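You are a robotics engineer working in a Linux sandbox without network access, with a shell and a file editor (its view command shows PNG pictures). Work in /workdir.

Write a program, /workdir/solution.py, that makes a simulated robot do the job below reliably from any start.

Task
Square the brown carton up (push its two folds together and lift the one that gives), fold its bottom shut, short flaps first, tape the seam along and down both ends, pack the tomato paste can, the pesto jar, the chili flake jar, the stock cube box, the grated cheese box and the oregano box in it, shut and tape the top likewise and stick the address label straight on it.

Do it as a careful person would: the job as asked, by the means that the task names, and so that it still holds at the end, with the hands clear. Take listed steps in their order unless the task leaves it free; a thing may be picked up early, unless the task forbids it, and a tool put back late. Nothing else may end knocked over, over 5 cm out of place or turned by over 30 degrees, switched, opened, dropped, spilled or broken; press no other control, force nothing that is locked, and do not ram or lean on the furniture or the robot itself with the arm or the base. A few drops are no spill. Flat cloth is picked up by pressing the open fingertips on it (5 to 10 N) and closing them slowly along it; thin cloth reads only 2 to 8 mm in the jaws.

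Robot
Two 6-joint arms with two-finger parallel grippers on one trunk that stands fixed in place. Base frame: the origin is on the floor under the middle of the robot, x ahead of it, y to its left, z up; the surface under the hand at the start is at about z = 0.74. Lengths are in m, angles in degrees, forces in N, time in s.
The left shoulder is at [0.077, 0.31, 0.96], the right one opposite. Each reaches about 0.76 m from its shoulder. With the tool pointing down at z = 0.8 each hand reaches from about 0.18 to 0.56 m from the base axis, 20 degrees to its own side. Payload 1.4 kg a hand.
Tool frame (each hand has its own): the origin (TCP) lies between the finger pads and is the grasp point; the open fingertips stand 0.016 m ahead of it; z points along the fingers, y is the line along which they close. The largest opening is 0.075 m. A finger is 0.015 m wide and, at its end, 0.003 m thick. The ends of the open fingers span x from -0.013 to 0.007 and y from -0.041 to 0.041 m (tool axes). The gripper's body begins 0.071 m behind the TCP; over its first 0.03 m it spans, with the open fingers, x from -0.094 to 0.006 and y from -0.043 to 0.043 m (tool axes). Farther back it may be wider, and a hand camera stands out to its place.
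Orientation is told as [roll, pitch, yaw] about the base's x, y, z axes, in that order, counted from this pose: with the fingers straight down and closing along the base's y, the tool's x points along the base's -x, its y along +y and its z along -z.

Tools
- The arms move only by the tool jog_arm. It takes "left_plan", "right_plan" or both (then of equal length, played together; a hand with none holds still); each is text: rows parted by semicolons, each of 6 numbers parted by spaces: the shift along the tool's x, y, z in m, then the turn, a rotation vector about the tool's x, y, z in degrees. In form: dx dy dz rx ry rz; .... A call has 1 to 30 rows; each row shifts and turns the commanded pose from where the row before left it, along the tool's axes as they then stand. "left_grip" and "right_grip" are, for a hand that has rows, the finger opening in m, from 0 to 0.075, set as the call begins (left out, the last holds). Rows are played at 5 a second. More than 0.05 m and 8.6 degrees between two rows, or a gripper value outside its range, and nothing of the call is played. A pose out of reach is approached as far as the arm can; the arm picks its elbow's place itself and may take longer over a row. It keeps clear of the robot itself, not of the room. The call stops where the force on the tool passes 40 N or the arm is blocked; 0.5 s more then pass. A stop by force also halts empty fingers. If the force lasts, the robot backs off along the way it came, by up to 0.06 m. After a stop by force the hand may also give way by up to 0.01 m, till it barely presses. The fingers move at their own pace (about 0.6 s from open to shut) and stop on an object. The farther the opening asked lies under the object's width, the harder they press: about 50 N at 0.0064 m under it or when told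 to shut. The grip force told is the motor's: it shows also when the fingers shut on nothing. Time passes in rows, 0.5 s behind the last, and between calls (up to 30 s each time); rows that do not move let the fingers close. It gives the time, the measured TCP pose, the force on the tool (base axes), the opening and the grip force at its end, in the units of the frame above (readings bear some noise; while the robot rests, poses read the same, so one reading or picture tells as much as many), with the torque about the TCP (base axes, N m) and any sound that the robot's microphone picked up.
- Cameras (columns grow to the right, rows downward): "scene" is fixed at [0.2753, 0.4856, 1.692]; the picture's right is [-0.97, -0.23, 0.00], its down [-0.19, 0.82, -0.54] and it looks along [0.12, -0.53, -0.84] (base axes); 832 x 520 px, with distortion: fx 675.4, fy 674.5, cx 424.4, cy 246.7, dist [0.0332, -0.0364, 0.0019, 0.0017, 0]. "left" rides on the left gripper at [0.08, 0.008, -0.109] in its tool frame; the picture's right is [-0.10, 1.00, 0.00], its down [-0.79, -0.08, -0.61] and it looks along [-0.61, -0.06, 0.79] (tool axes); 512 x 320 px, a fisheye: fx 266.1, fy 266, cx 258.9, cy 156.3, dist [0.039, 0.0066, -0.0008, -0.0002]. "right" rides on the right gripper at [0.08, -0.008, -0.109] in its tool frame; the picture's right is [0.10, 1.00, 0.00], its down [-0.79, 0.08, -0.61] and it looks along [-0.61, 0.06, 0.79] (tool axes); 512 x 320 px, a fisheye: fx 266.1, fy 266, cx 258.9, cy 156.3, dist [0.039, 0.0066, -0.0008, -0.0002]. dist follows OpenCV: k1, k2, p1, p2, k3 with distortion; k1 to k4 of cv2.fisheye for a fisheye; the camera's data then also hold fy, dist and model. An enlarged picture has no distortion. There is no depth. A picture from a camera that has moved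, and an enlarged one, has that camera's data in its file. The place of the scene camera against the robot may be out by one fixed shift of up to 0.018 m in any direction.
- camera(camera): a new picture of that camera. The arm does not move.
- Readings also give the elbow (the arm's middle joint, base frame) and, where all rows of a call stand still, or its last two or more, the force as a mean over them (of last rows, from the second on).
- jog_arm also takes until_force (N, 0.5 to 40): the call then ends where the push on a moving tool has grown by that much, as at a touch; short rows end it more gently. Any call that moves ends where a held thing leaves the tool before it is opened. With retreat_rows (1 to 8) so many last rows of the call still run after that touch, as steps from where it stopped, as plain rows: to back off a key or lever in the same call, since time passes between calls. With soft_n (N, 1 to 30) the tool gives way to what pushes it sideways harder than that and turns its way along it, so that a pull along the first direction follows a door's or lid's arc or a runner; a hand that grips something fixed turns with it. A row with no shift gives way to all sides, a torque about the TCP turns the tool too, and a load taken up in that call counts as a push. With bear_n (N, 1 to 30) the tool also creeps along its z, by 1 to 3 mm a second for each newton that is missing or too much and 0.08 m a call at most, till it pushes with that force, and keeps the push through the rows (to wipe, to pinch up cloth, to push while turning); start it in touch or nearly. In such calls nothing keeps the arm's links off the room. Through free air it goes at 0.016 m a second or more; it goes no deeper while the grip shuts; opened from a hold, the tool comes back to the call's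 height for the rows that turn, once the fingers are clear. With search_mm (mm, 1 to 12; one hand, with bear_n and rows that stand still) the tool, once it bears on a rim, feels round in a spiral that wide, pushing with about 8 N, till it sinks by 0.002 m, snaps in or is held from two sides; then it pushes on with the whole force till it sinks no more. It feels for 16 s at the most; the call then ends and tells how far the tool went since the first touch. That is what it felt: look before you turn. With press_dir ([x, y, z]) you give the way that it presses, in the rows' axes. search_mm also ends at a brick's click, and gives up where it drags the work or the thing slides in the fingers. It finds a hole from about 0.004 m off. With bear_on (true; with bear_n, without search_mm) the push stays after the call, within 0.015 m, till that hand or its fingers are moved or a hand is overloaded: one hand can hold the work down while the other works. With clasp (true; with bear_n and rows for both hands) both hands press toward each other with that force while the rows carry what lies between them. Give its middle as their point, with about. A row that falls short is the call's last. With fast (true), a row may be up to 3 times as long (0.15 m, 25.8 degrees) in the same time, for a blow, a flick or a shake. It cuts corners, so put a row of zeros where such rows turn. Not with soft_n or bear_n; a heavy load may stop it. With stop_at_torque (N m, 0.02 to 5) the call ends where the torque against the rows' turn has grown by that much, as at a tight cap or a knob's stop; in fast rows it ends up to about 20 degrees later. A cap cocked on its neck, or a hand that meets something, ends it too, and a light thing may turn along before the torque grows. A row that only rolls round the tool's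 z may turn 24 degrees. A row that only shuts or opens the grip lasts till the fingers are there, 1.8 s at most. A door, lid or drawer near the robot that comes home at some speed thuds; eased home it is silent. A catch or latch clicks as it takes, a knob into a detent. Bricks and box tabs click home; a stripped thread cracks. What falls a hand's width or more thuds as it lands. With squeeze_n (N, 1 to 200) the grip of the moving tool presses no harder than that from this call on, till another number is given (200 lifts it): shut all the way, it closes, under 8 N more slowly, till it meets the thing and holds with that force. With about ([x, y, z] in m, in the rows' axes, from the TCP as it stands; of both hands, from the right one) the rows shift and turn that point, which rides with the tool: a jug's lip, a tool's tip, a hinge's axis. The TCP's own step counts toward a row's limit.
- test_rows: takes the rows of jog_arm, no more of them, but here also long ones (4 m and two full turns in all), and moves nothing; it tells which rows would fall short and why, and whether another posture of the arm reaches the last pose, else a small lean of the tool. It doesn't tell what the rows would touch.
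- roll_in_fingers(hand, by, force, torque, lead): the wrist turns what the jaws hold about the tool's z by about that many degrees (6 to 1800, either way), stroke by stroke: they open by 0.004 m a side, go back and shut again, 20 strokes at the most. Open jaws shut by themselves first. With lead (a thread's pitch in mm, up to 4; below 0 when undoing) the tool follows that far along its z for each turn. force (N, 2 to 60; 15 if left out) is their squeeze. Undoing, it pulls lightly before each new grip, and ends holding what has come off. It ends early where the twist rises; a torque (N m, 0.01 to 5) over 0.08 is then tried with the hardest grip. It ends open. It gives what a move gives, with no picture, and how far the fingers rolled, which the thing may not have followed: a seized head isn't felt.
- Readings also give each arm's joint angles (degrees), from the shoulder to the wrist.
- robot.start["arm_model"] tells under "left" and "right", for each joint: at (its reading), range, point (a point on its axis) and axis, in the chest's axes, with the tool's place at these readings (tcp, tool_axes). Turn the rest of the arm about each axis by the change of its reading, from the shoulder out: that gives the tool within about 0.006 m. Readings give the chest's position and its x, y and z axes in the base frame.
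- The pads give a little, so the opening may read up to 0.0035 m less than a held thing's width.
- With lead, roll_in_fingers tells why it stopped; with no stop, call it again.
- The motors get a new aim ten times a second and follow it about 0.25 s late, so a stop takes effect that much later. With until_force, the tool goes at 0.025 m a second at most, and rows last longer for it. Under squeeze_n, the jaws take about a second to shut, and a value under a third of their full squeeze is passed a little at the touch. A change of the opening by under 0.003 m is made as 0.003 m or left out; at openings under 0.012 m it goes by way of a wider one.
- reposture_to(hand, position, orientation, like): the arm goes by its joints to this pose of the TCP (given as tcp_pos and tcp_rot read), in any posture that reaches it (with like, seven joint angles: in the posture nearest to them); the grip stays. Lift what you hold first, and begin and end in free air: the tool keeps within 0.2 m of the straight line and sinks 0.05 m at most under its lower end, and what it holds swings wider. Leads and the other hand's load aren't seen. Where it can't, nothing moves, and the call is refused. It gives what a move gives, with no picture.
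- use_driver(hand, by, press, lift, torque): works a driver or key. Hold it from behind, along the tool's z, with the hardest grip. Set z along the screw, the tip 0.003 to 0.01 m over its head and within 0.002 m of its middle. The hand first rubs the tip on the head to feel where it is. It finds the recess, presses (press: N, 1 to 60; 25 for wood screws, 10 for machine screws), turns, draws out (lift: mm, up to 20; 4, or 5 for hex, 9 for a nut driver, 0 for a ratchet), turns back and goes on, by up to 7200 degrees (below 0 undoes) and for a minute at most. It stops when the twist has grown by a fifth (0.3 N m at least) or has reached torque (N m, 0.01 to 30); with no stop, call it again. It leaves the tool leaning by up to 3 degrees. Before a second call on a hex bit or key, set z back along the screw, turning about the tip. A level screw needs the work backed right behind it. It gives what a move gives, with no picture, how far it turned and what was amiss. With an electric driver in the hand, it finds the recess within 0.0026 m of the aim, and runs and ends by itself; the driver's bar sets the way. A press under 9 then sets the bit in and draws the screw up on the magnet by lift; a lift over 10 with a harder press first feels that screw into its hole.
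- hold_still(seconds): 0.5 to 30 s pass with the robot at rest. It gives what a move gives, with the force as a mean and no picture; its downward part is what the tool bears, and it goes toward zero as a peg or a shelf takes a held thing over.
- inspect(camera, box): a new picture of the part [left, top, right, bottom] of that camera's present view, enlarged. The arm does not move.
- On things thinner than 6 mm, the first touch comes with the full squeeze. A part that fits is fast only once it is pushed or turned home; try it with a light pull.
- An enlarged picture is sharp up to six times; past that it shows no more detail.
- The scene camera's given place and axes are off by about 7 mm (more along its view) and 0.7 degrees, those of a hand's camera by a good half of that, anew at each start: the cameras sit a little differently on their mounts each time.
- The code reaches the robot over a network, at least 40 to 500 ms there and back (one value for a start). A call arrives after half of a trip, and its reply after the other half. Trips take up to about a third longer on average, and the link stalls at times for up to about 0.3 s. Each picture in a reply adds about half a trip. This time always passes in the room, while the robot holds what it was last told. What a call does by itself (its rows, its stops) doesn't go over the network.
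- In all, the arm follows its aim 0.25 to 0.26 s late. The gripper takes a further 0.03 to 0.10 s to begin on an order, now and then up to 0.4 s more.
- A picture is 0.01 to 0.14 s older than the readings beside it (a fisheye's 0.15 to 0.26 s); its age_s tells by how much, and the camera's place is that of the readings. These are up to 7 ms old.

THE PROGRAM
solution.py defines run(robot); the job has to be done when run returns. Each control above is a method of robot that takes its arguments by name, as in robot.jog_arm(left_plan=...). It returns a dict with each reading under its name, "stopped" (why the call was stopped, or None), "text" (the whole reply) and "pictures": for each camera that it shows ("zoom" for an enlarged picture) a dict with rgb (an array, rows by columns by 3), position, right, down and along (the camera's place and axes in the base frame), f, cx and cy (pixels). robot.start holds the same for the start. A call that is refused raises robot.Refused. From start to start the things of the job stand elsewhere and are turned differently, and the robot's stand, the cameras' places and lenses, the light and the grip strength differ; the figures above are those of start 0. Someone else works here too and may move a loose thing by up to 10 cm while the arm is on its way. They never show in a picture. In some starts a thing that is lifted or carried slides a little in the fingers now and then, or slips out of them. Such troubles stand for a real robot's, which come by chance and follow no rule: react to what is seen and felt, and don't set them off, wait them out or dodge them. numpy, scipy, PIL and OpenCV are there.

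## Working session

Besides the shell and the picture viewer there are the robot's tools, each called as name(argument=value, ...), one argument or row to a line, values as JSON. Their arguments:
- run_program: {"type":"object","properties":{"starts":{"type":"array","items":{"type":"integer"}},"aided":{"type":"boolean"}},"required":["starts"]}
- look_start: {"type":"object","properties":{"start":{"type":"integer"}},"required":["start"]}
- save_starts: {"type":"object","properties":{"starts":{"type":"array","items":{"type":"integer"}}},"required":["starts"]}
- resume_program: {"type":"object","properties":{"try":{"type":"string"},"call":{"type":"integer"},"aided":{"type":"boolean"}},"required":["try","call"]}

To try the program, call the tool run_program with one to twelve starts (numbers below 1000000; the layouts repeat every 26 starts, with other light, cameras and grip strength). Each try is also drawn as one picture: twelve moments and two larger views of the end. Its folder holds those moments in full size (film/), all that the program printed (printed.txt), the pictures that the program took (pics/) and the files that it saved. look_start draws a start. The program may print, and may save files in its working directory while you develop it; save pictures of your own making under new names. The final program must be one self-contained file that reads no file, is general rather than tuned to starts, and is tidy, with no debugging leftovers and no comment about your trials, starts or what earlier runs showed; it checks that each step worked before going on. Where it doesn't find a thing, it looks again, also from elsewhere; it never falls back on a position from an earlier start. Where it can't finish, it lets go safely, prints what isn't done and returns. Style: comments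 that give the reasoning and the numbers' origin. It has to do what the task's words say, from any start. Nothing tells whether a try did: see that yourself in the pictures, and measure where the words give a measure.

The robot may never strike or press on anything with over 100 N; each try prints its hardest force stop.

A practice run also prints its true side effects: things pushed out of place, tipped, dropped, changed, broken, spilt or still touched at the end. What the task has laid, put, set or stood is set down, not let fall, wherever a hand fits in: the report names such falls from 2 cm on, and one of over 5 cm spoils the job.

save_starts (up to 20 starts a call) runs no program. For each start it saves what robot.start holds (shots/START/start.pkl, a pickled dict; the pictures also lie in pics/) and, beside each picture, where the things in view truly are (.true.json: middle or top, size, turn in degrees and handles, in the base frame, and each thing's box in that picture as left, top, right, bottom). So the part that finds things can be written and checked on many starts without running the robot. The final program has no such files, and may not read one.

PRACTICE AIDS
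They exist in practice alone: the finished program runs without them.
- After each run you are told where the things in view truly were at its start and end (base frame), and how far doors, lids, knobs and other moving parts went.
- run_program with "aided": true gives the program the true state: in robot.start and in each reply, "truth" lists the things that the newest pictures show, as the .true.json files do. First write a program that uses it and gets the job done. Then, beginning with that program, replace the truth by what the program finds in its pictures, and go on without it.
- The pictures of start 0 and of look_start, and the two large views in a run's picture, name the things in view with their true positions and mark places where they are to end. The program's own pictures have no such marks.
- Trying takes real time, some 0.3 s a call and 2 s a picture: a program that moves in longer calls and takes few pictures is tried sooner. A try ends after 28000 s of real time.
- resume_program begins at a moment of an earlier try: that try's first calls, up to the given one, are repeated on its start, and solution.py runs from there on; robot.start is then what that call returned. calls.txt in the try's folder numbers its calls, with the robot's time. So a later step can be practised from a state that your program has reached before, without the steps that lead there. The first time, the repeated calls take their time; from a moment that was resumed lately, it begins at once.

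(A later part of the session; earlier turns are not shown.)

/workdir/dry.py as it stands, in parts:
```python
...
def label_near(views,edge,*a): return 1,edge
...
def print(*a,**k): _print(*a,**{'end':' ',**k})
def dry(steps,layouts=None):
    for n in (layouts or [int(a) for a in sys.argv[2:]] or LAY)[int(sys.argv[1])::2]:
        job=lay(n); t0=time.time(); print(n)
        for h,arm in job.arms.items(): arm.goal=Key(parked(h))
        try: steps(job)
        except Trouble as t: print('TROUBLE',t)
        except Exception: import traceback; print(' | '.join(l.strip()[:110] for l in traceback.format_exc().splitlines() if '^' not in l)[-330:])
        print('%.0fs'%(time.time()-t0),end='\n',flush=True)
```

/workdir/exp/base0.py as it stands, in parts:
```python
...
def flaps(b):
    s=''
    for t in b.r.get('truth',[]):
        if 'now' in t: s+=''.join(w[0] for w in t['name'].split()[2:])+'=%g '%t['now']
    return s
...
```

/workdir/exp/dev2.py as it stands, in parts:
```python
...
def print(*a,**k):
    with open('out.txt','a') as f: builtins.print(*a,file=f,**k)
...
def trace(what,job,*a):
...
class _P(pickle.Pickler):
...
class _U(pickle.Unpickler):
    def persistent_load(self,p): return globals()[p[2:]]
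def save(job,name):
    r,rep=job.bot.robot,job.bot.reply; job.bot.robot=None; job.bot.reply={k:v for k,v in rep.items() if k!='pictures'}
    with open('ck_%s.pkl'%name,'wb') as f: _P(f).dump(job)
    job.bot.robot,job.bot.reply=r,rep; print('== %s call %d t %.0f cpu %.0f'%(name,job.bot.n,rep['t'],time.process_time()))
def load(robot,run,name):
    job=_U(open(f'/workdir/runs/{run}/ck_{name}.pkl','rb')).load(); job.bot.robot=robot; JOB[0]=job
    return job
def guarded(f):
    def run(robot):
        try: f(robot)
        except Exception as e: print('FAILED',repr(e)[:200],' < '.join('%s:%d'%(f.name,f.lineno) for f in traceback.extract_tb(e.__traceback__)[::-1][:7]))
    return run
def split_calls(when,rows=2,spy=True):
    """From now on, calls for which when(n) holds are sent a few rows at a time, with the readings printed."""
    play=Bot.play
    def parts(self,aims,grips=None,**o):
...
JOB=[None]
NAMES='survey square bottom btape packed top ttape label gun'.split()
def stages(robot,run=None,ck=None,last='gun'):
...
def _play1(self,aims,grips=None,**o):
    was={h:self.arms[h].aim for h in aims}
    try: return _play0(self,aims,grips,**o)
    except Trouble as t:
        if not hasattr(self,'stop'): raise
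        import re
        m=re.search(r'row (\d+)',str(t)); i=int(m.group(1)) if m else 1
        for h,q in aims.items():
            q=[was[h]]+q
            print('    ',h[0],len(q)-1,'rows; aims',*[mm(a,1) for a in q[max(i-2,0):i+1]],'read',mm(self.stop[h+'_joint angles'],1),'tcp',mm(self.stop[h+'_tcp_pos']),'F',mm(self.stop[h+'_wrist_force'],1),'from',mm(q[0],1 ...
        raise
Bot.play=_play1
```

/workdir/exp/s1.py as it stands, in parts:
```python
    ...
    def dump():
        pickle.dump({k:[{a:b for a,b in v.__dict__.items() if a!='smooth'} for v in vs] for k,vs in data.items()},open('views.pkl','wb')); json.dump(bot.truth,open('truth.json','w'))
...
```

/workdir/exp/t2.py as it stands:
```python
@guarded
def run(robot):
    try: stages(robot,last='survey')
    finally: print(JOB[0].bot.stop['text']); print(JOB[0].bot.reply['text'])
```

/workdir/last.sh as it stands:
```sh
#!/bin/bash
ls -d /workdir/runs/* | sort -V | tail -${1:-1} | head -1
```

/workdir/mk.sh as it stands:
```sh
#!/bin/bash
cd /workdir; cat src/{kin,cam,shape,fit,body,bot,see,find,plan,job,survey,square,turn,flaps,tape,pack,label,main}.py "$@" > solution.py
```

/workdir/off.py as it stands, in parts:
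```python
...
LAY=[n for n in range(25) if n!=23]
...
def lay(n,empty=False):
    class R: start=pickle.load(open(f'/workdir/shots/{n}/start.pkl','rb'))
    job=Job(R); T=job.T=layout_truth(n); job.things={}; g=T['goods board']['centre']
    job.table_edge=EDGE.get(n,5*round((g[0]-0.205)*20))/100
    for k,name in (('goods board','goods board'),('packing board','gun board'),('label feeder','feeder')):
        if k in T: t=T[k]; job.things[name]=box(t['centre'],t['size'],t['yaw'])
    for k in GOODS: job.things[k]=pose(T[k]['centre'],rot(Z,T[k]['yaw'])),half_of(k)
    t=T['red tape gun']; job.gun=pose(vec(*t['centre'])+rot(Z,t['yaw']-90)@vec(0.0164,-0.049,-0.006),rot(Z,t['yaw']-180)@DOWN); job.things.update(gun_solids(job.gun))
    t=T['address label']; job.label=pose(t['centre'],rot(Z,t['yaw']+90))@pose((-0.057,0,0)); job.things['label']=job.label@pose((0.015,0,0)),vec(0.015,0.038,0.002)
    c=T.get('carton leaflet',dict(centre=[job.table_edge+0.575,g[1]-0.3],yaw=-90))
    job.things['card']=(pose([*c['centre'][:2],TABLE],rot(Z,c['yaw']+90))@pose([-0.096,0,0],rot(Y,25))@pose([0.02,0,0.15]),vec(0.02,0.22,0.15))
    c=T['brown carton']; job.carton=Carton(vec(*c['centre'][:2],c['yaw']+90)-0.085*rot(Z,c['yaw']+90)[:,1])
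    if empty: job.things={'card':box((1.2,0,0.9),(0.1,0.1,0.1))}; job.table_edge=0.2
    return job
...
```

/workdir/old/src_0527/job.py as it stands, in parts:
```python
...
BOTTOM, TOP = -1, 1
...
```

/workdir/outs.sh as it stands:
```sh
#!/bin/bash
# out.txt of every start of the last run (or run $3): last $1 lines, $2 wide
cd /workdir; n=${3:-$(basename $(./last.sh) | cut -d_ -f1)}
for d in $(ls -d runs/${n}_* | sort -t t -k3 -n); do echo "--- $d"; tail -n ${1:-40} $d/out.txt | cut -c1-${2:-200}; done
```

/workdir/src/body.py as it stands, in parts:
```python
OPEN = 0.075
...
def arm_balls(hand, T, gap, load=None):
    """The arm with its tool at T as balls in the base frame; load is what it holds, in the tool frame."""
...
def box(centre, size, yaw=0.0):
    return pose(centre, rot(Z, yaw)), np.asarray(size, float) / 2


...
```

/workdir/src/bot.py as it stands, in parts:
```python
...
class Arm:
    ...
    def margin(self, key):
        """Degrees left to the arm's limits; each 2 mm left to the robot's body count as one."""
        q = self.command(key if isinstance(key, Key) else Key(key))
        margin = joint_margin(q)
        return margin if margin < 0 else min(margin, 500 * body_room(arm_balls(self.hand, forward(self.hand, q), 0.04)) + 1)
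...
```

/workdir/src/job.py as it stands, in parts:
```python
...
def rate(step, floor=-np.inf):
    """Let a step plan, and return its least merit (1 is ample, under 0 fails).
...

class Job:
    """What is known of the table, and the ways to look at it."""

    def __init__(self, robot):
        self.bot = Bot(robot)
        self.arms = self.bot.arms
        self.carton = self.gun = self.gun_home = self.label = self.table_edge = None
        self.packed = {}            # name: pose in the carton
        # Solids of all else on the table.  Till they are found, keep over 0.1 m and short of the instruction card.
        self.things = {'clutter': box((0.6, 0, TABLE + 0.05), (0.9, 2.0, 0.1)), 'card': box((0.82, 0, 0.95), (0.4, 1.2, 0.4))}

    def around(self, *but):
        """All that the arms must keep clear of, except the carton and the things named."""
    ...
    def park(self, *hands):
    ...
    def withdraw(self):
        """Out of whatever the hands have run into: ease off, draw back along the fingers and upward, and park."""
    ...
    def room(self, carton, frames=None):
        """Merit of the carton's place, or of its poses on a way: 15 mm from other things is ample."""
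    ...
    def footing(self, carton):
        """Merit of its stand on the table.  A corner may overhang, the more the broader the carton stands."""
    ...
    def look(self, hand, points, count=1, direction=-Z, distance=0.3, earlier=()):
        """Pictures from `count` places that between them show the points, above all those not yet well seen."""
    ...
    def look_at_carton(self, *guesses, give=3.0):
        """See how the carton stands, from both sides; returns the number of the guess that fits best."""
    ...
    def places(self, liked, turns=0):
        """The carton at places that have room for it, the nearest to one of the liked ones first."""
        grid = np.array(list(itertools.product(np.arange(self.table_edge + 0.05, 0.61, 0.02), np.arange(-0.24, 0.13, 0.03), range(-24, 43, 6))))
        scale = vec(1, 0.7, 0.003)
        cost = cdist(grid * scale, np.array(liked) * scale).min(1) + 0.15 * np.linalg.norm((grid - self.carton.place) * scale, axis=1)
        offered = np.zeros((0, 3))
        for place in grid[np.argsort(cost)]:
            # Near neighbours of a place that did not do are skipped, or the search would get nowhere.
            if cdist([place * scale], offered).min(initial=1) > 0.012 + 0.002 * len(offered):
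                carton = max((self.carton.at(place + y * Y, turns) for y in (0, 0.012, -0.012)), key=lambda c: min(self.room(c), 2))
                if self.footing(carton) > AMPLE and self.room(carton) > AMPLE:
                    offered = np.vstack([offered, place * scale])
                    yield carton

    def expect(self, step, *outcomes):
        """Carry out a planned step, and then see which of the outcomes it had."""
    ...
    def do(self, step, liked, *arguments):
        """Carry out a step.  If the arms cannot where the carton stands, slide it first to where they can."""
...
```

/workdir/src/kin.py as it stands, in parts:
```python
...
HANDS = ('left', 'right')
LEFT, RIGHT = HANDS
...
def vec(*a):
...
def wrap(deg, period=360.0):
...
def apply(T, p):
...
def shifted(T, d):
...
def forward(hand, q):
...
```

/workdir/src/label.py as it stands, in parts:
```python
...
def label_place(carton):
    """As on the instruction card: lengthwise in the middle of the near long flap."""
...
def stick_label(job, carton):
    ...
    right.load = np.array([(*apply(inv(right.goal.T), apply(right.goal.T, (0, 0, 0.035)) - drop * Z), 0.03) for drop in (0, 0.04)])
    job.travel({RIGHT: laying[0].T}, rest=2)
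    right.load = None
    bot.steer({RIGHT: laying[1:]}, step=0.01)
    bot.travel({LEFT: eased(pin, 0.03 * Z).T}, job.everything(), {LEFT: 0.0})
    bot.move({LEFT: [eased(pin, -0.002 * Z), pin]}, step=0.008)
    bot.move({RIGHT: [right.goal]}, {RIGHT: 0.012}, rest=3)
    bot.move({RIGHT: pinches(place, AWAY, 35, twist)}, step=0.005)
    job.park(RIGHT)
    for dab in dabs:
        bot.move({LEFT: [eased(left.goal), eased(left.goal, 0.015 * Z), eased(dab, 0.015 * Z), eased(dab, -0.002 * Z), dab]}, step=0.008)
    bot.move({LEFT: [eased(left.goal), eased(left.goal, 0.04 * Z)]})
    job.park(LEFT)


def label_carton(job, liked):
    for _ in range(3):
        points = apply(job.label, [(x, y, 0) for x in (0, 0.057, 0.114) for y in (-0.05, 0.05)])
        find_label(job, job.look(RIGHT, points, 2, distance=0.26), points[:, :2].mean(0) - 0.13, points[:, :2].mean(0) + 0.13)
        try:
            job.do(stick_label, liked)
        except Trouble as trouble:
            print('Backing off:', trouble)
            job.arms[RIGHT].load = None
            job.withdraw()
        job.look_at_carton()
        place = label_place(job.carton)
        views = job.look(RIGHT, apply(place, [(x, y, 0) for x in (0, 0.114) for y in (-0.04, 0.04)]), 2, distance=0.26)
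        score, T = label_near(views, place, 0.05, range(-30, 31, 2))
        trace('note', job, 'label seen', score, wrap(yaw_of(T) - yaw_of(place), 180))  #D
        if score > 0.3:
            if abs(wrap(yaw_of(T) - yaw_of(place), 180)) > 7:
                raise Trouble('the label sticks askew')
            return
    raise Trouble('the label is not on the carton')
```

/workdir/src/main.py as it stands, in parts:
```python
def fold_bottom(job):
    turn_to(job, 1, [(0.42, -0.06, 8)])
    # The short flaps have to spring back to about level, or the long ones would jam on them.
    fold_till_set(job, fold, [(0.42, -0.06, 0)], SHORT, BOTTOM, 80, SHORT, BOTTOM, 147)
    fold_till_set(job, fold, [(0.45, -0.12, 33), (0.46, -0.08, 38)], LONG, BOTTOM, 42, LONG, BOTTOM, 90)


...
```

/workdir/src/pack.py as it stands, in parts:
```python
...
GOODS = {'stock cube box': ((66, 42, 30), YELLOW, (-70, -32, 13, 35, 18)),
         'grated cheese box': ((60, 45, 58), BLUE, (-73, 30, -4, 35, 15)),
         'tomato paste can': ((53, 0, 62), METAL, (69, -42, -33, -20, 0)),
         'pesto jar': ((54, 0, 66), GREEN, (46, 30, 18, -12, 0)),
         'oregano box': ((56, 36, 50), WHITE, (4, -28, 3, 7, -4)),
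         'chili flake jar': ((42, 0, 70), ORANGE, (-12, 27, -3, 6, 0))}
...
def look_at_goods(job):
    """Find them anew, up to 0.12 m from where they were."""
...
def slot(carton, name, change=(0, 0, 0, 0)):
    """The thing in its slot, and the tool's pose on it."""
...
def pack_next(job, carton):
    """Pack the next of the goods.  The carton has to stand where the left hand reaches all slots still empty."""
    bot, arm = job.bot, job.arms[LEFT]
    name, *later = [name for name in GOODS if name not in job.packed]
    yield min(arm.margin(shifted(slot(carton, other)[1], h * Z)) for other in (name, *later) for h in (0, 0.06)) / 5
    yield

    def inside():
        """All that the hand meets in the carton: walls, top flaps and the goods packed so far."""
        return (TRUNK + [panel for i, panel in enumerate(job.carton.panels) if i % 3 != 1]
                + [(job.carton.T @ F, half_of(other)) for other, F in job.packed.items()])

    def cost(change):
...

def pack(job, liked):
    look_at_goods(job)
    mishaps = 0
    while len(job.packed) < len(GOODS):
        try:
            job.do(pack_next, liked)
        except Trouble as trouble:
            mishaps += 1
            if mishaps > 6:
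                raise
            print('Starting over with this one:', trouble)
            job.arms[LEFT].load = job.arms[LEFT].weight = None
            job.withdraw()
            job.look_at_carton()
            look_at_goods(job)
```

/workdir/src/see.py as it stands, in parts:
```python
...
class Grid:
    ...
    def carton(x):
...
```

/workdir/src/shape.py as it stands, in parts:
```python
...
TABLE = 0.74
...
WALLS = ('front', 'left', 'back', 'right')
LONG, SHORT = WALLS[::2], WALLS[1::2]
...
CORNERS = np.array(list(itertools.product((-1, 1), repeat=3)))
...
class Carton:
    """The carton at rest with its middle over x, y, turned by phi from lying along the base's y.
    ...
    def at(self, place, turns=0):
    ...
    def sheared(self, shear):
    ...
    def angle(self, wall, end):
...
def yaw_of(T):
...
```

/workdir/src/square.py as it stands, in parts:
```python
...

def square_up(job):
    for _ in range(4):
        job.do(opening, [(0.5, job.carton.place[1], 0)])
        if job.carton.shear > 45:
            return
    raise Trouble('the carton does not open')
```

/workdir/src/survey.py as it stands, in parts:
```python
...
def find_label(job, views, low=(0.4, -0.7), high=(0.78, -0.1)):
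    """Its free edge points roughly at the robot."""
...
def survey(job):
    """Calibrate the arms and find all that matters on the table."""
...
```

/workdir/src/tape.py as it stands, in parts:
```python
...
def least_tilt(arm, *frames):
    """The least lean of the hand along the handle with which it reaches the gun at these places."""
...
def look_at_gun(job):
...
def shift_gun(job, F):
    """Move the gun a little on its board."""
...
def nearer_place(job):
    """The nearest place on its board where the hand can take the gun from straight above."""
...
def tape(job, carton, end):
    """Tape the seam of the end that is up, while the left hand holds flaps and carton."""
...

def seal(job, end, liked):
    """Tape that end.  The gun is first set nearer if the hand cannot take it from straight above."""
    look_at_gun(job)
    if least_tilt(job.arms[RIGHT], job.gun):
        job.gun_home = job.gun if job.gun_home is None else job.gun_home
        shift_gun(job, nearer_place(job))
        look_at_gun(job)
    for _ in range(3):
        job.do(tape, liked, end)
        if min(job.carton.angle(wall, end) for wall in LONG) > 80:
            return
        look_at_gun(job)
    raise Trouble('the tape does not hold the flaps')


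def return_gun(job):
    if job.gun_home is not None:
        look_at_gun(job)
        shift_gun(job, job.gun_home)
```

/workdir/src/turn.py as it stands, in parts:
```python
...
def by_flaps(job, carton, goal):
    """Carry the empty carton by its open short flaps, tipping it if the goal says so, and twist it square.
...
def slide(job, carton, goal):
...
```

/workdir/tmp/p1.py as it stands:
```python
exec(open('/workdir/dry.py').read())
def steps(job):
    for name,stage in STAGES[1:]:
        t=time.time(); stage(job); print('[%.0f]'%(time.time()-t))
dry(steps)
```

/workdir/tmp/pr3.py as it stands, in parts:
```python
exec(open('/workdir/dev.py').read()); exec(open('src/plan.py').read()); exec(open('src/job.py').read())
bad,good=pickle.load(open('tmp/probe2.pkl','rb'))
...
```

run_program(
  starts=[12],
)

```text
start 12: the program ran to its end; ended at 76 s after 35 calls; force stops 0; side effects: none; picture: runs/093_start12/film.png
truly, at the start (base frame, m): brown carton middle [0.463, 0.03, 0.742], turned -65.0 degrees; tomato paste can middle [0.362, 0.371, 0.78], turned -94.0 degrees; brown carton inside top [0.422, 0.011, 0.828], turned -65.0 degrees; pesto jar middle [0.46, 0.373, 0.782], turned -89.0 degrees; chili flake jar middle [0.558, 0.374, 0.784], turned -84.0 degrees; stock cube box middle [0.364, 0.271, 0.764], turned -90.0 degrees; grated cheese box middle [0.462, 0.273, 0.778], turned -85.0 degrees; oregano box middle [0.56, 0.274, 0.774], turned -91.0 degrees; address label middle [0.554, -0.37, 0.815], turned -80.0 degrees; brown carton left bottom flap middle [0.366, 0.024, 0.749], turned to 0.0 degrees (shut 90.0, open 0.0); brown carton front bottom flap middle [0.377, -0.01, 0.742], turned to 0.0 degrees (shut 90.0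, open 0.0); brown carton back bottom flap middle [0.448, -0.164, 0.752], turned to 0.0 degrees (shut 90.0, open 0.0); brown carton left wall middle [0.448, 0.062, 0.749], turned to 2.0 degrees (shut 90.0, open 0.0); brown carton back wall middle [0.534, -0.125, 0.752], turned to 178.0 degrees (shut 90.0, open 0.0); goods board middle [0.461, 0.323, 0.744], turned -89.0 degrees; brown carton left top flap middle [0.53, 0.099, 0.749], turned to 0.0 degrees (shut 90.0, open 0.0)
truly, at the end (base frame, m): brown carton middle [0.463, 0.03, 0.742], turned -65.0 degrees; tomato paste can middle [0.362, 0.371, 0.78], turned -94.0 degrees; brown carton inside top [0.422, 0.011, 0.828], turned -65.0 degrees; pesto jar middle [0.46, 0.373, 0.782], turned -89.0 degrees; chili flake jar middle [0.558, 0.374, 0.784], turned -84.0 degrees; stock cube box middle [0.364, 0.271, 0.764], turned -90.0 degrees; grated cheese box middle [0.462, 0.273, 0.778], turned -85.0 degrees; oregano box middle [0.56, 0.274, 0.774], turned -91.0 degrees; address label middle [0.554, -0.37, 0.815], turned -80.0 degrees; red tape gun middle [0.398, -0.466, 0.778], turned 86.0 degrees; packing board middle [0.399, -0.466, 0.744], turned -94.0 degrees; red napkin middle [0.619, -0.558, 0.758], its own corners [[0.614, -0.643, 0.741], [0.533, -0.525, 0.741], [0.562, -0.513, 0.741], [0.719, -0.525, 0.741]], 29% lying open; goods board middle [0.461, 0.323, 0.744], turned -89.0 degrees; label feeder middle [0.58, -0.365, 0.777], turned -80.0 degrees
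truly, parts that move: brown carton left bottom flap turns from 90 (shut) to 0 (open) degrees: 0 at the start, 0 to 0 on the way, 0 at the end; brown carton front bottom flap turns from 90 (shut) to 0 (open) degrees: 0 at the start, 0 to 0 on the way, 0 at the end; brown carton back bottom flap turns from 90 (shut) to 0 (open) degrees: 0 at the start, 0 to 0 on the way, 0 at the end; brown carton left wall turns from 90 (shut) to 0 (open) degrees: 2 at the start, 2 to 2 on the way, 2 at the end; brown carton back wall turns from 90 (shut) to 0 (open) degrees: 178 at the start, 178 to 178 on the way, 178 at the end; brown carton left top flap turns from 90 (shut) to 0 (open) degrees: 0 at the start, 0 to 0 on the way, 0 at the end; brown carton right bottom flap turns from 90 (shut) to 0 (open) degrees: -0 at the start, -0 to -0 on the way, -0 at the end; brown carton front top flap turns from 90 (shut) to 0 (open) degrees: 0 at the start, 0 to 0 on the way, 0 at the end
```

```bash
cd /workdir && ./outs.sh 60 320 | grep -v "^left\|^chest"
```

```text
--- runs/093_start12
   STOP 34 stopped in row 5 (right hand): the arm was blocked; the commanded pose
     r 6 rows; aims -67,25,96,64,37,97 -69,25,99,62,34,100 -69,25,99,62,34,100 read -66,26,0,94,66,38,96 tcp 352,-572,985 F -1,3,0 from -59,25,85,71,47,87
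t: 74.3
right_tcp_pos: [0.3522, -0.5716, 0.9851]
right_tcp_rot: [-16.1, 50.5, -172.2]
right_wrist_force: [-0.9, 3.2, 0.1]
right_moment: [0.06, 0.01, -0.05]
right_finger_gap: 0.0751
right_finger_force: 0.0
right_joint angles: [-66.2, 25.7, 0.0, 94.4, 65.7, 37.9, 95.5]
right_elbow: [0.1141, -0.423, 1.198]
right joints allow a turn about the tool's z of: [20.0, -220.0]
the right forearm leant on something, up to 17 N
stops so far: 1
stopped in row 5 (right hand): the arm was blocked; the commanded pose is now the measured one
t: 75.4
right_tcp_pos: [0.3523, -0.5714, 0.9852]
right_tcp_rot: [-16.2, 50.5, -172.3]
right_wrist_force: [-0.8, -0.5, -0.1]
right_moment: [0.02, 0.0, 0.01]
right_finger_gap: 0.0751
right_finger_force: 0.1
right_joint angles: [-66.2, 25.7, 0.0, 94.5, 65.7, 37.9, 95.5]
right_elbow: [0.1141, -0.423, 1.198]
stops so far: 1
FAILED Trouble('stopped in row 5 (right hand): the arm was blocked; the commanded pose is now the measured one') play:741 < _play1:2675 < follow:771 < travel:821 < travel:1338 < look:1375 < survey:1517
```

```bash
cd /workdir && python3 -c "
import cv2,numpy as np
a=cv2.imread('runs/093_start12/film.png'); print(a.shape)
h=a.shape[0]; b=a[int(h*0.58):]; cv2.imwrite('tmp/m.png',cv2.resize(b,None,fx=1100/b.shape[1],fy=1100/b.shape[1],interpolation=cv2.INTER_AREA))"; ls runs/093_start12/pics | tail -12 | tr '\n' ' '
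```

```text
(1000, 1280, 3)
027_right.json 027_right.png 030_right.json 030_right.png 033_right.json 033_right.png 035_right.json 035_right.png 038_right.json 038_right.png 042_right.json 042_right.png 
```

View /workdir/tmp/m.png

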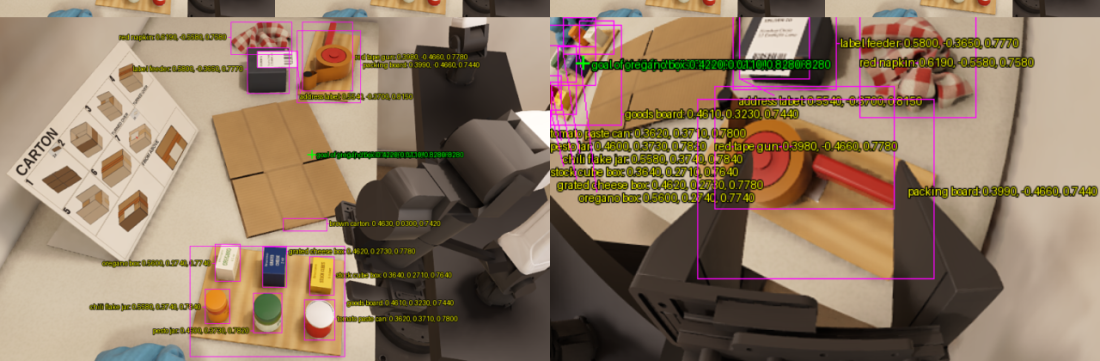

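```bash
cd /workdir && python3 - <<'E'
import glob,json,cv2,numpy as np
def pick(run,sign):
    L=[]
    for f in glob.glob('runs/%s/pics/*.json'%run):
        d=json.load(open(f))
        if 'along' in d and 'scene' not in f: L.append((sign*d['along'][1],f,np.round(d['position'],2),np.round(d['along'],2)))
    r=max(L,key=lambda x:x[0]); print(r[1:]); return cv2.imread(r[1][:-4]+'png')
ims=[pick('093_start12',-1),pick('093_start12',1),pick('090_start7',-1),pick('090_start7',1)]
cv2.imwrite('tmp/m.png',np.vstack([np.hstack(ims[:2]),np.hstack(ims[2:])]))
E
```

```text
('runs/093_start12/pics/010_left.json', array([0.46, 0.11, 1.05]), array([-0.  , -0.62, -0.78]))
('runs/093_start12/pics/030_right.json', array([ 0.39, -0.18,  1.  ]), array([ 0.47,  0.61, -0.64]))
('runs/090_start7/pics/104_left.json', array([0.42, 0.08, 1.05]), array([-0.01, -0.78, -0.62]))
('runs/090_start7/pics/140_right.json', array([ 0.29, -0.43,  1.01]), array([ 0.47,  0.87, -0.15]))
```

View /workdir/tmp/m.png

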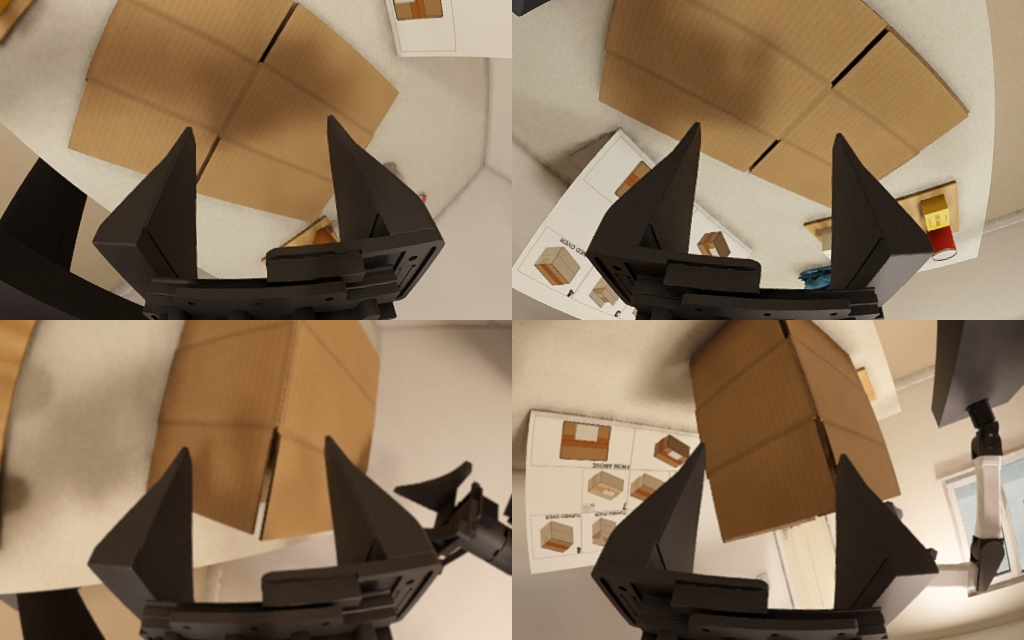

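```bash
cd /workdir && cat > tmp/p2.py <<'E'
exec(open('/workdir/off.py').read())
b=arm_balls(RIGHT,forward(RIGHT,vec(-66.2,25.7,94.4,65.7,37.9,95.5)),OPEN); i=np.argsort(b[:,1]-b[:,3])[:2]; print(i,b[i],(b[:,1]-b[:,3]).min())
for n in LAY:
    job=lay(n); T=job.T; g=job.things['gun board']
    print(n,[round(T[k]['centre'][1],2) for k in T if 'napkin' in k],'%.2f'%apply(g[0],g[1]*CORNERS)[:,1].min(),[k for k in T if not any(s in k for s in ('carton','napkin','jar','box','can','label','gun','board','shirt'))] or '',end='; ')
E
python3 tmp/p2.py
```

```text
[17 16] [[ 0.222 -0.72   1.045  0.012]
 [ 0.228 -0.719  1.06   0.012]] -0.731882325538774
0 [-0.71] -0.77 ; 1 [-0.66] -0.76 ; 2 [-0.71] -0.80 ; 3 [-0.51] -0.56 ; 4 [-0.56] -0.60 ; 5 [-0.71] -0.80 ; 6 [-0.56] -0.66 ; 7 [] -0.79 ; 8 [-0.71] -0.78 ; 9 [-0.61] -0.66 ; 10 [-0.56] -0.61 ; 11 [-0.66] -0.74 ; 12 [-0.56] -0.64 ; 13 [-0.71] -0.75 ; 14 [] -0.73 ; 15 [-0.56] -0.64 ; 16 [-0.61] -0.70 ; 17 [-0.61] -0.65 ; 18 [-0.56] -0.63 ; 19 [-0.56] -0.60 ; 20 [-0.71] -0.80 ; 21 [-0.61] -0.67 ; 22 [-0.56] -0.63 ; 24 [] -0.65 ; 
```

```bash
cd /workdir && python3 - <<'E'
import re
def cut(f,name,nxt=None):
    s=open(f).read(); i=s.index('def %s('%name); m=re.search(r'\n\n\n(?=def |[A-Z#])',s[i:])
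    s=s[:i].rstrip('\n')+'\n'+(s[i+m.start()+1:] if m else ''); open(f,'w').write(s)
def sub(f,a,b,n=1):
    s=open(f).read(); assert a in s,(f,a); open(f,'w').write(s.replace(a,b) if n==0 else s.replace(a,b,n))
open('tools_edit.py','w').write('''import re
def cut(f,name):
    s=open(f).read(); i=s.index('def %s('%name); m=re.search(r'\\n\\n\\n(?=def |[A-Z#])',s[i:])
    s=s[:i].rstrip('\\n')+'\\n'+(s[i+m.start()+1:] if m else ''); open(f,'w').write(s)
def sub(f,a,b,n=1):
    s=open(f).read(); assert a in s,(f,a); open(f,'w').write(s.replace(a,b) if n==0 else s.replace(a,b,n))
def add(f,t): open(f,'a').write(t)
''')
def add(f,t): open(f,'a').write(t)
cut('src/square.py','square_up'); cut('src/turn.py','turn_to'); cut('src/flaps.py','fold_till_set'); cut('src/pack.py','pack'); cut('src/tape.py','seal'); cut('src/tape.py','return_gun'); cut('src/label.py','label_carton')
add('src/turn.py','''

def turn_on(job, liked):
    starts = [(0.44, -0.08, 0)] if job.carton.turns == 1 else [(0.51, job.carton.place[1], 0)]
    job.do(tip_over, starts, np.array(liked, float))


def twist_square(job, carton):
    step = by_flaps(job, carton, carton)
    yield rate(step)
    yield
    job.expect(step, carton.sheared(90.0), carton)
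''')
add('src/tape.py','''

def seal(job, end, liked):
    """Tape that end.  The gun is first set nearer if the hand cannot take it from straight above."""
    look_at_gun(job)
    if least_tilt(job.arms[RIGHT], job.gun):
        job.gun_home = job.gun if job.gun_home is None else job.gun_home
        shift_gun(job, nearer_place(job))
        look_at_gun(job)
    job.do(tape, liked, end)


def return_gun(job):
    look_at_gun(job)
    shift_gun(job, job.gun_home)
    job.gun_home = None
''')
add('src/pack.py','''

def pack(job, liked):
    if not job.goods_seen:
        look_at_goods(job)
    job.goods_seen = False
    job.do(pack_next, liked)
    job.goods_seen = True
''')
add('src/label.py','''

def label_carton(job, liked):
    points = apply(job.label, [(x, y, 0) for x in (0, 0.057, 0.114) for y in (-0.05, 0.05)])
    find_label(job, job.look(RIGHT, points, 2, distance=0.26), points[:, :2].mean(0) - 0.13, points[:, :2].mean(0) + 0.13)
    job.do(stick_label, liked)
    job.look_at_carton()
    place = label_place(job.carton)
    views = job.look(RIGHT, apply(place, [(x, y, 0) for x in (0, 0.114) for y in (-0.04, 0.04)]), 2, distance=0.26)
    score, T = label_near(views, place, 0.05, range(-30, 31, 2))
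    trace('note', job, 'label seen', score, wrap(yaw_of(T) - yaw_of(place), 180))  #D
    if score > 0.3:
        job.label_skew = abs(wrap(yaw_of(T) - yaw_of(place), 180))
''')
sub('src/job.py',"self.gun_home = self.label = self.table_edge = None","self.gun_home = self.label = self.label_skew = self.table_edge = None")
sub('src/job.py',"        self.packed = {}            # name: pose in the carton\n","        self.packed = {}            # name: pose in the carton\n        self.goods_seen = False     # whether nothing has gone amiss since the last look at the goods\n")
sub('src/job.py',"""        # Solids of all else on the table.  Till they are found, keep over 0.1 m and short of the instruction card.
        self.things = {'clutter': box((0.6, 0, TABLE + 0.05), (0.9, 2.0, 0.1)), 'card': box((0.82, 0, 0.95), (0.4, 1.2, 0.4))}
""","""        # Solids of all else around.  Till they are found, keep over 0.1 m and short of the instruction card.
        self.things = {'clutter': box((0.6, 0, TABLE + 0.05), (0.9, 2.0, 0.1)), 'card': box((0.82, 0, 0.95), (0.4, 1.2, 0.4)),
                       'wall': wall_at(-0.66)}
""")
sub('src/job.py',"class Job:","""def wall_at(y):
    \"\"\"The room's wall at the table's right end.\"\"\"
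    return box((0.5, y - 0.1, 1.1), (1.6, 0.2, 1.0))


class Job:""")
sub('src/survey.py',"""    job.park(RIGHT)
    find_goods""","""    T, half = job.things['gun board']
    job.things['wall'] = wall_at(min(-0.66, apply(T, half * CORNERS)[:, 1].min() - 0.05))
    job.park(RIGHT)
    find_goods""")
sub('off.py',"    if empty:","    g=job.things['gun board']; job.things['wall']=wall_at(min(-0.66,apply(g[0],g[1]*CORNERS)[:,1].min()-0.05))\n    if empty:")
open('src/main.py','w').write('''

def stages(job):
    """The job in order: each step's name, a check whether it is done, and a try at it.

    The places named (x, y, phi) are the middles of the regions in which the arms reach all that the step needs.
    """
    def rests(turns):
        return lambda: job.carton.turns == turns

    def folded(walls, end, angle):
        return lambda: min(job.carton.angle(wall, end) for wall in walls) > angle

    def lane(x):
        return [(x, job.carton.place[1], 0)]

    def by_the_goods():
        return [(job.table_edge + 0.06, 0.05, 0)]

    return [
        ('find the things', lambda: 'clutter' not in job.things, lambda: survey(job)),
        ('open the carton', lambda: job.carton.shear > 45, lambda: job.do(opening, lane(0.5))),
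        ('stand it bottom up', rests(1), lambda: turn_on(job, [(0.42, -0.06, 0)])),
        ('square it', lambda: abs(job.carton.shear - 90) < 7, lambda: job.do(twist_square, [(0.42, -0.06, 0)])),
        # The short flaps have to spring back to about level, or the long ones would jam on them.
        ('fold the short bottom flaps', folded(SHORT, BOTTOM, 78), lambda: job.do(fold, [(0.42, -0.06, 0)], SHORT, BOTTOM, 147)),
        ('fold the long bottom flaps', folded(LONG, BOTTOM, 42), lambda: job.do(fold, [(0.45, -0.11, 36)], LONG, BOTTOM, 90)),
        ('tape the bottom', folded(LONG, BOTTOM, 80), lambda: seal(job, BOTTOM, [(0.47, -0.12, 30), (0.46, -0.11, 10), (0.48, -0.07, 38)])),
        ('lay it on its back', rests(2), lambda: turn_on(job, lane(0.52))),
        ('stand it on its bottom', rests(3), lambda: turn_on(job, by_the_goods())),
        *(('pack the ' + name, lambda name=name: name in job.packed, lambda: pack(job, by_the_goods())) for name in GOODS),
        ('fold the short top flaps', folded(SHORT, TOP, 55), lambda: job.do(fold, [(0.42, -0.06, 22)], SHORT, TOP, 107)),
        ('fold the long top flaps', folded(LONG, TOP, 42), lambda: job.do(close_top, [(0.44, -0.06, 26)])),
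        ('tape the top', folded(LONG, TOP, 80), lambda: seal(job, TOP, [(0.5, -0.135, 8), (0.535, -0.08, 18)])),
        ('put the tape gun back', lambda: job.gun_home is None, lambda: return_gun(job)),
        ('stick the label on', lambda: job.label_skew is not None, lambda: label_carton(job, [(0.48, -0.1, 0)]))]


def accomplish(job, done, attempt):
    """Try a step till it is seen to be done; after a mishap get clear and see how the carton stands."""
    mishap = False
    for _ in range(5):
        try:
            if mishap:
                job.withdraw()
                if 'clutter' not in job.things:
                    job.look_at_carton()
            mishap = False
            if not done():
                attempt()
        except (Trouble, job.bot.robot.Refused) as trouble:
            print('Backing off:', trouble)
            mishap = True
        if not mishap and done():
            return True
    return False


def run(robot):
    job = Job(robot)
    todo = stages(job)
    while todo and accomplish(job, *todo[0][1:]):
        del todo[0]
    job.park(*HANDS)
    print('Not done: ' + ', '.join(name for name, _, _ in todo) if todo else 'All done.')
''')
s=open('exp/dev2.py').read()
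i=s.index('def save('); j=s.index('def guarded')
s=s[:i]+'''def save(job,name):
    r,rep=job.bot.robot,job.bot.reply; job.bot.robot=None; job.bot.reply={k:v for k,v in rep.items() if k!='pictures'}
    with open('ck_%.2f_%.4f.pkl'%(rep['t'],rep['left_tcp_pos'][0]),'wb') as f: _P(f).dump(job)
    job.bot.robot,job.bot.reply=r,rep; print('== %s: call %d t %.0f cpu %.0f'%(name,job.bot.n,rep['t'],time.process_time()))
def load(robot):
    import glob
    t,x=robot.start['t'],robot.start['left_tcp_pos'][0]
    if t==0: job=Job(robot); job.stage=0
    else:
        def d(f): a=f.split('ck_')[1][:-4].split('_'); return abs(float(a[0])-t)+300*abs(float(a[1])-x)
        f=min(sorted(glob.glob('/workdir/runs/*/ck_*.*_*.pkl'))[::-1],key=d); print('resume',f[14:],'%.2f'%d(f))
        job=_U(open(f,'rb')).load(); job.bot.robot=robot; job.bot.n0=job.bot.n
    JOB[0]=job
    return job
'''+s[j:]
i=s.index("NAMES='survey"); j=s.index('_play0=')
s=s[:i]+'''def go_on(robot,last=99):
    job=load(robot); S=stages(job)
    while job.stage<=min(last,len(S)-1):
        name,done,attempt=S[job.stage]; was=job.bot.__dict__.get('n')
        if not accomplish(job,done,attempt): print('GAVE UP',name); return job
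        job.stage+=1
        if job.bot.n!=was: save(job,'%d %s'%(job.stage-1,name))
    job.park(*HANDS); print('END'); return job
'''+s[j:]
open('exp/dev2.py','w').write(s)
sub('dry.py','def dry(steps','''def through(job,a=1,b=99):
    job.bot.robot.Refused=KeyError; del_=job.things.pop('clutter',None)
    for i,(name,done,attempt) in list(enumerate(stages(job)))[a:b+1]:
        if not accomplish(job,done,attempt): print('GAVE UP',name); return
def dry(steps''')
open('tmp/p1.py','w').write("exec(open('/workdir/dry.py').read())\ndry(through)\n")
open('exp/t2.py','w').write("@guarded\ndef run(robot): go_on(robot)\n")
E
./mk.sh exp/dev2.py exp/t2.py; timeout 570 ./par2.sh tmp/p1.py 3 8
```

```text
3 openin (50,0,-9) -0.94; slide (49,3,0) 0.90; openin (49,3,0) 0.90; tip_ov (49,3,-6) 0.30; tumble (43,-5,0) 0.30; fold (43,-5,0) 0.47; fold (43,-5,0) -0.61; slide (45,-5,36) 0.80; fold (45,-5,36) 0.80; tape (45,-5,36) 0.55; tip_ov (45,-5,36) 1.36; tumble (51,-2,24) 1.36; tip_ov (51,-2,24) 0.70; tumble (37,6,0) 0.70; pack_n (37,6,0) 2.00; RS stoc 0.0 0.0; pack_n (37,6,0) 2.00; pack_n (37,6,0) 2.00; pack_n (37,6,0) 2.00; pack_n (37,6,0) 2.00; RS oreg 0.0 0.0; pack_n (37,6,0) 2.00; RS chil 0.0 0.3; fold (37,6,0) 1.42; close_ (37,6,0) -1.26; slide (43,-5,24) 0.91; close_ (43,-5,24) 0.91; tape (43,-5,24) -2.89; slide (53,-3,18) 0.39; tape (53,-3,18) 0.39; stick_ (53,-3,18) 0.90; 196s
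8 openin (48,-19,-8) 0.35; slide (49,-17,0) 0.83; openin (49,-17,0) 0.90; tip_ov (49,-17,-6) 0.74; tumble (43,-7,0) 0.74; fold (43,-7,0) 0.47; fold (43,-7,0) -0.61; slide (45,-12,36) 0.64; fold (45,-12,36) 0.64; tape (45,-12,36) 1.00; tip_ov (45,-12,36) 1.63; tumble (51,-12,24) 1.63; tip_ov (51,-12,24) 0.70; tumble (37,-7,0) 0.70; pack_n (37,-7,0) -1.66; Backing off: the arms find no way to do it pack_n (37,-7,0) -1.66; Backing off: the arms find no way to do it pack_n (37,-7,0) -1.66; Backing off: the arms find no way to do it pack_n (37,-7,0) -1.66; Backing off: the arms find no way to do it pack_n (37,-7,0) -1.66; Backing off: the arms find no way to do it GAVE UP pack the stock cube box 91s
```

```bash
cd /workdir && cat > tmp/p2.py <<'E'
exec(open('/workdir/dry.py').read())
job=lay(8); job.carton=Carton((0.37,-0.072,0),3,90,{(w,BOTTOM):90.0 for w in WALLS})
for C in itertools.islice(job.places([(0.36,0.05,0)]),12): print(C.place,'%.1f %.1f'%(job.room(C),job.footing(C)),'%.2f'%rate(pack_next(job,C)),'%.2f'%rate(slide(job,job.carton,C)),end='\n')
for p in ((0.35,-0.06,0),(0.35,-0.055,0),(0.35,-0.05,0),(0.345,-0.05,0),(0.35,-0.05,-6),(0.35,-0.05,6)):
    C=job.carton.at(p); print(p,'%.1f %.1f'%(job.room(C),job.footing(C)),np.array([job.arms[LEFT].margin(shifted(slot(C,n)[1],h*Z)) for n in GOODS for h in (0,0.06)]).round(),end='\n')
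print({k:(v[0][:2,3],round(yaw_of(v[0]))) for k,v in job.things.items() if k in GOODS or 'goods' in k})
E
python3 tmp/p2.py
```

```text
[ 0.37  -0.072  0.   ] 1.9 2.1 -1.66 1.27
[ 0.35  -0.072  0.   ] 1.9 0.8 -0.21 1.29
[ 0.37  -0.072 -6.   ] 2.0 1.3 -1.08 0.91
[ 0.39  -0.072  0.   ] 1.9 3.4 -4.96 1.00
[ 0.37  -0.072 12.   ] 1.0 0.6 -3.94 1.16
[  0.39   -0.072 -12.   ] 1.6 1.9 -3.85 0.44
[ 0.41  -0.072  6.   ] 1.5 4.0 -6.33 0.91
[ 0.41  -0.072 -6.   ] 1.7 4.0 -5.72 0.38
[ 0.39 -0.09 12.  ] 2.2 1.9 -6.66 1.22
[ 0.41  -0.072 18.   ] 0.7 2.6 -6.72 1.14
[  0.39   -0.072 -24.   ] 0.9 0.7 -2.17 0.46
[ 0.37 -0.12  0.  ] 5.1 2.1 -7.09 1.27
(0.35, -0.06, 0) 1.1 0.8 [53. 48. 56. 52. 26. 16. 14.  3. 19. 12. 27. 19.]
(0.35, -0.055, 0) 0.8 0.8 [55. 50. 56. 54. 27. 17. 15.  4. 21. 14. 29. 21.]
(0.35, -0.05, 0) 0.5 0.8 [56. 52. 56. 56. 28. 18. 16.  5. 22. 16. 31. 23.]
(0.345, -0.05, 0) 0.5 0.4 [58. 53. 53. 56. 28. 18. 17.  6. 24. 17. 33. 24.]
(0.35, -0.05, -6) 0.7 -0.0 [55. 50. 53. 55. 31. 21. 17.  7. 22. 15. 34. 24.]
(0.35, -0.05, 6) -0.0 -0.0 [58. 53. 58. 56. 25. 15. 15.  4. 23. 17. 29. 21.]
{'goods board': (array([0.522, 0.183]), 91), 'stock cube box': (array([0.618, 0.235]), 90), 'grated cheese box': (array([0.52 , 0.233]), 95), 'tomato paste can': (array([0.621, 0.135]), 86), 'pesto jar': (array([0.523, 0.133]), 91), 'oregano box': (array([0.422, 0.231]), 89), 'chili flake jar': (array([0.425, 0.131]), 96)} 
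```

```bash
cd /workdir && python3 - <<'E'
from tools_edit import *
sub('src/job.py',"key=lambda c: min(self.room(c), 2))","key=lambda c: min(self.room(c), 1))")
sub('src/pack.py',"for h in (0, 0.06)) / 5","for h in (0, 0.045)) / 5")
E
./mk.sh exp/dev2.py exp/t2.py; cat > tmp/p2.py <<'E'
exec(open('/workdir/dry.py').read())
def steps(job):
    job.carton=Carton((0.51,-0.12,10),2,90,{(w,BOTTOM):90.0 for w in WALLS}); through(job,8,14)
dry(steps)
E
timeout 570 ./par2.sh tmp/p2.py 2 8
```

```text
2 tip_ov (51,-12,10) 0.53; slide (51,-12,0) 0.74; tip_ov (51,-12,0) 0.74; tumble (35,-4,0) 0.74; pack_n (35,-4,0) 2.00; RS stoc 1.6 0.2; Backing off: the hand finds no room to take the stock cube box pack_n (35,-4,0) 2.00; RS stoc 1.6 0.2; Backing off: the hand finds no room to take the stock cube box pack_n (35,-4,0) 2.00; RS stoc 1.6 0.2; Backing off: the hand finds no room to take the stock cube box pack_n (35,-4,0) 2.00; RS stoc 1.6 0.2; Backing off: the hand finds no room to take the stock cube box pack_n (35,-4,0) 2.00; RS stoc 1.6 0.2; Backing off: the hand finds no room to take the stock cube box GAVE UP pack the stock cube box 19s
8 tip_ov (51,-12,10) 0.53; slide (51,-12,0) 0.74; tip_ov (51,-12,0) 0.74; tumble (37,-6,0) 0.74; pack_n (37,-6,0) 0.34; slide (35,-6,0) 1.17; pack_n (35,-6,0) 1.18; RS stoc 0.2 0.1; pack_n (35,-6,0) 1.18; pack_n (35,-6,0) 1.18; RS toma 0.0 0.2; pack_n (35,-6,0) 1.18; pack_n (35,-6,0) 2.00; pack_n (35,-6,0) 2.00; 98s
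```

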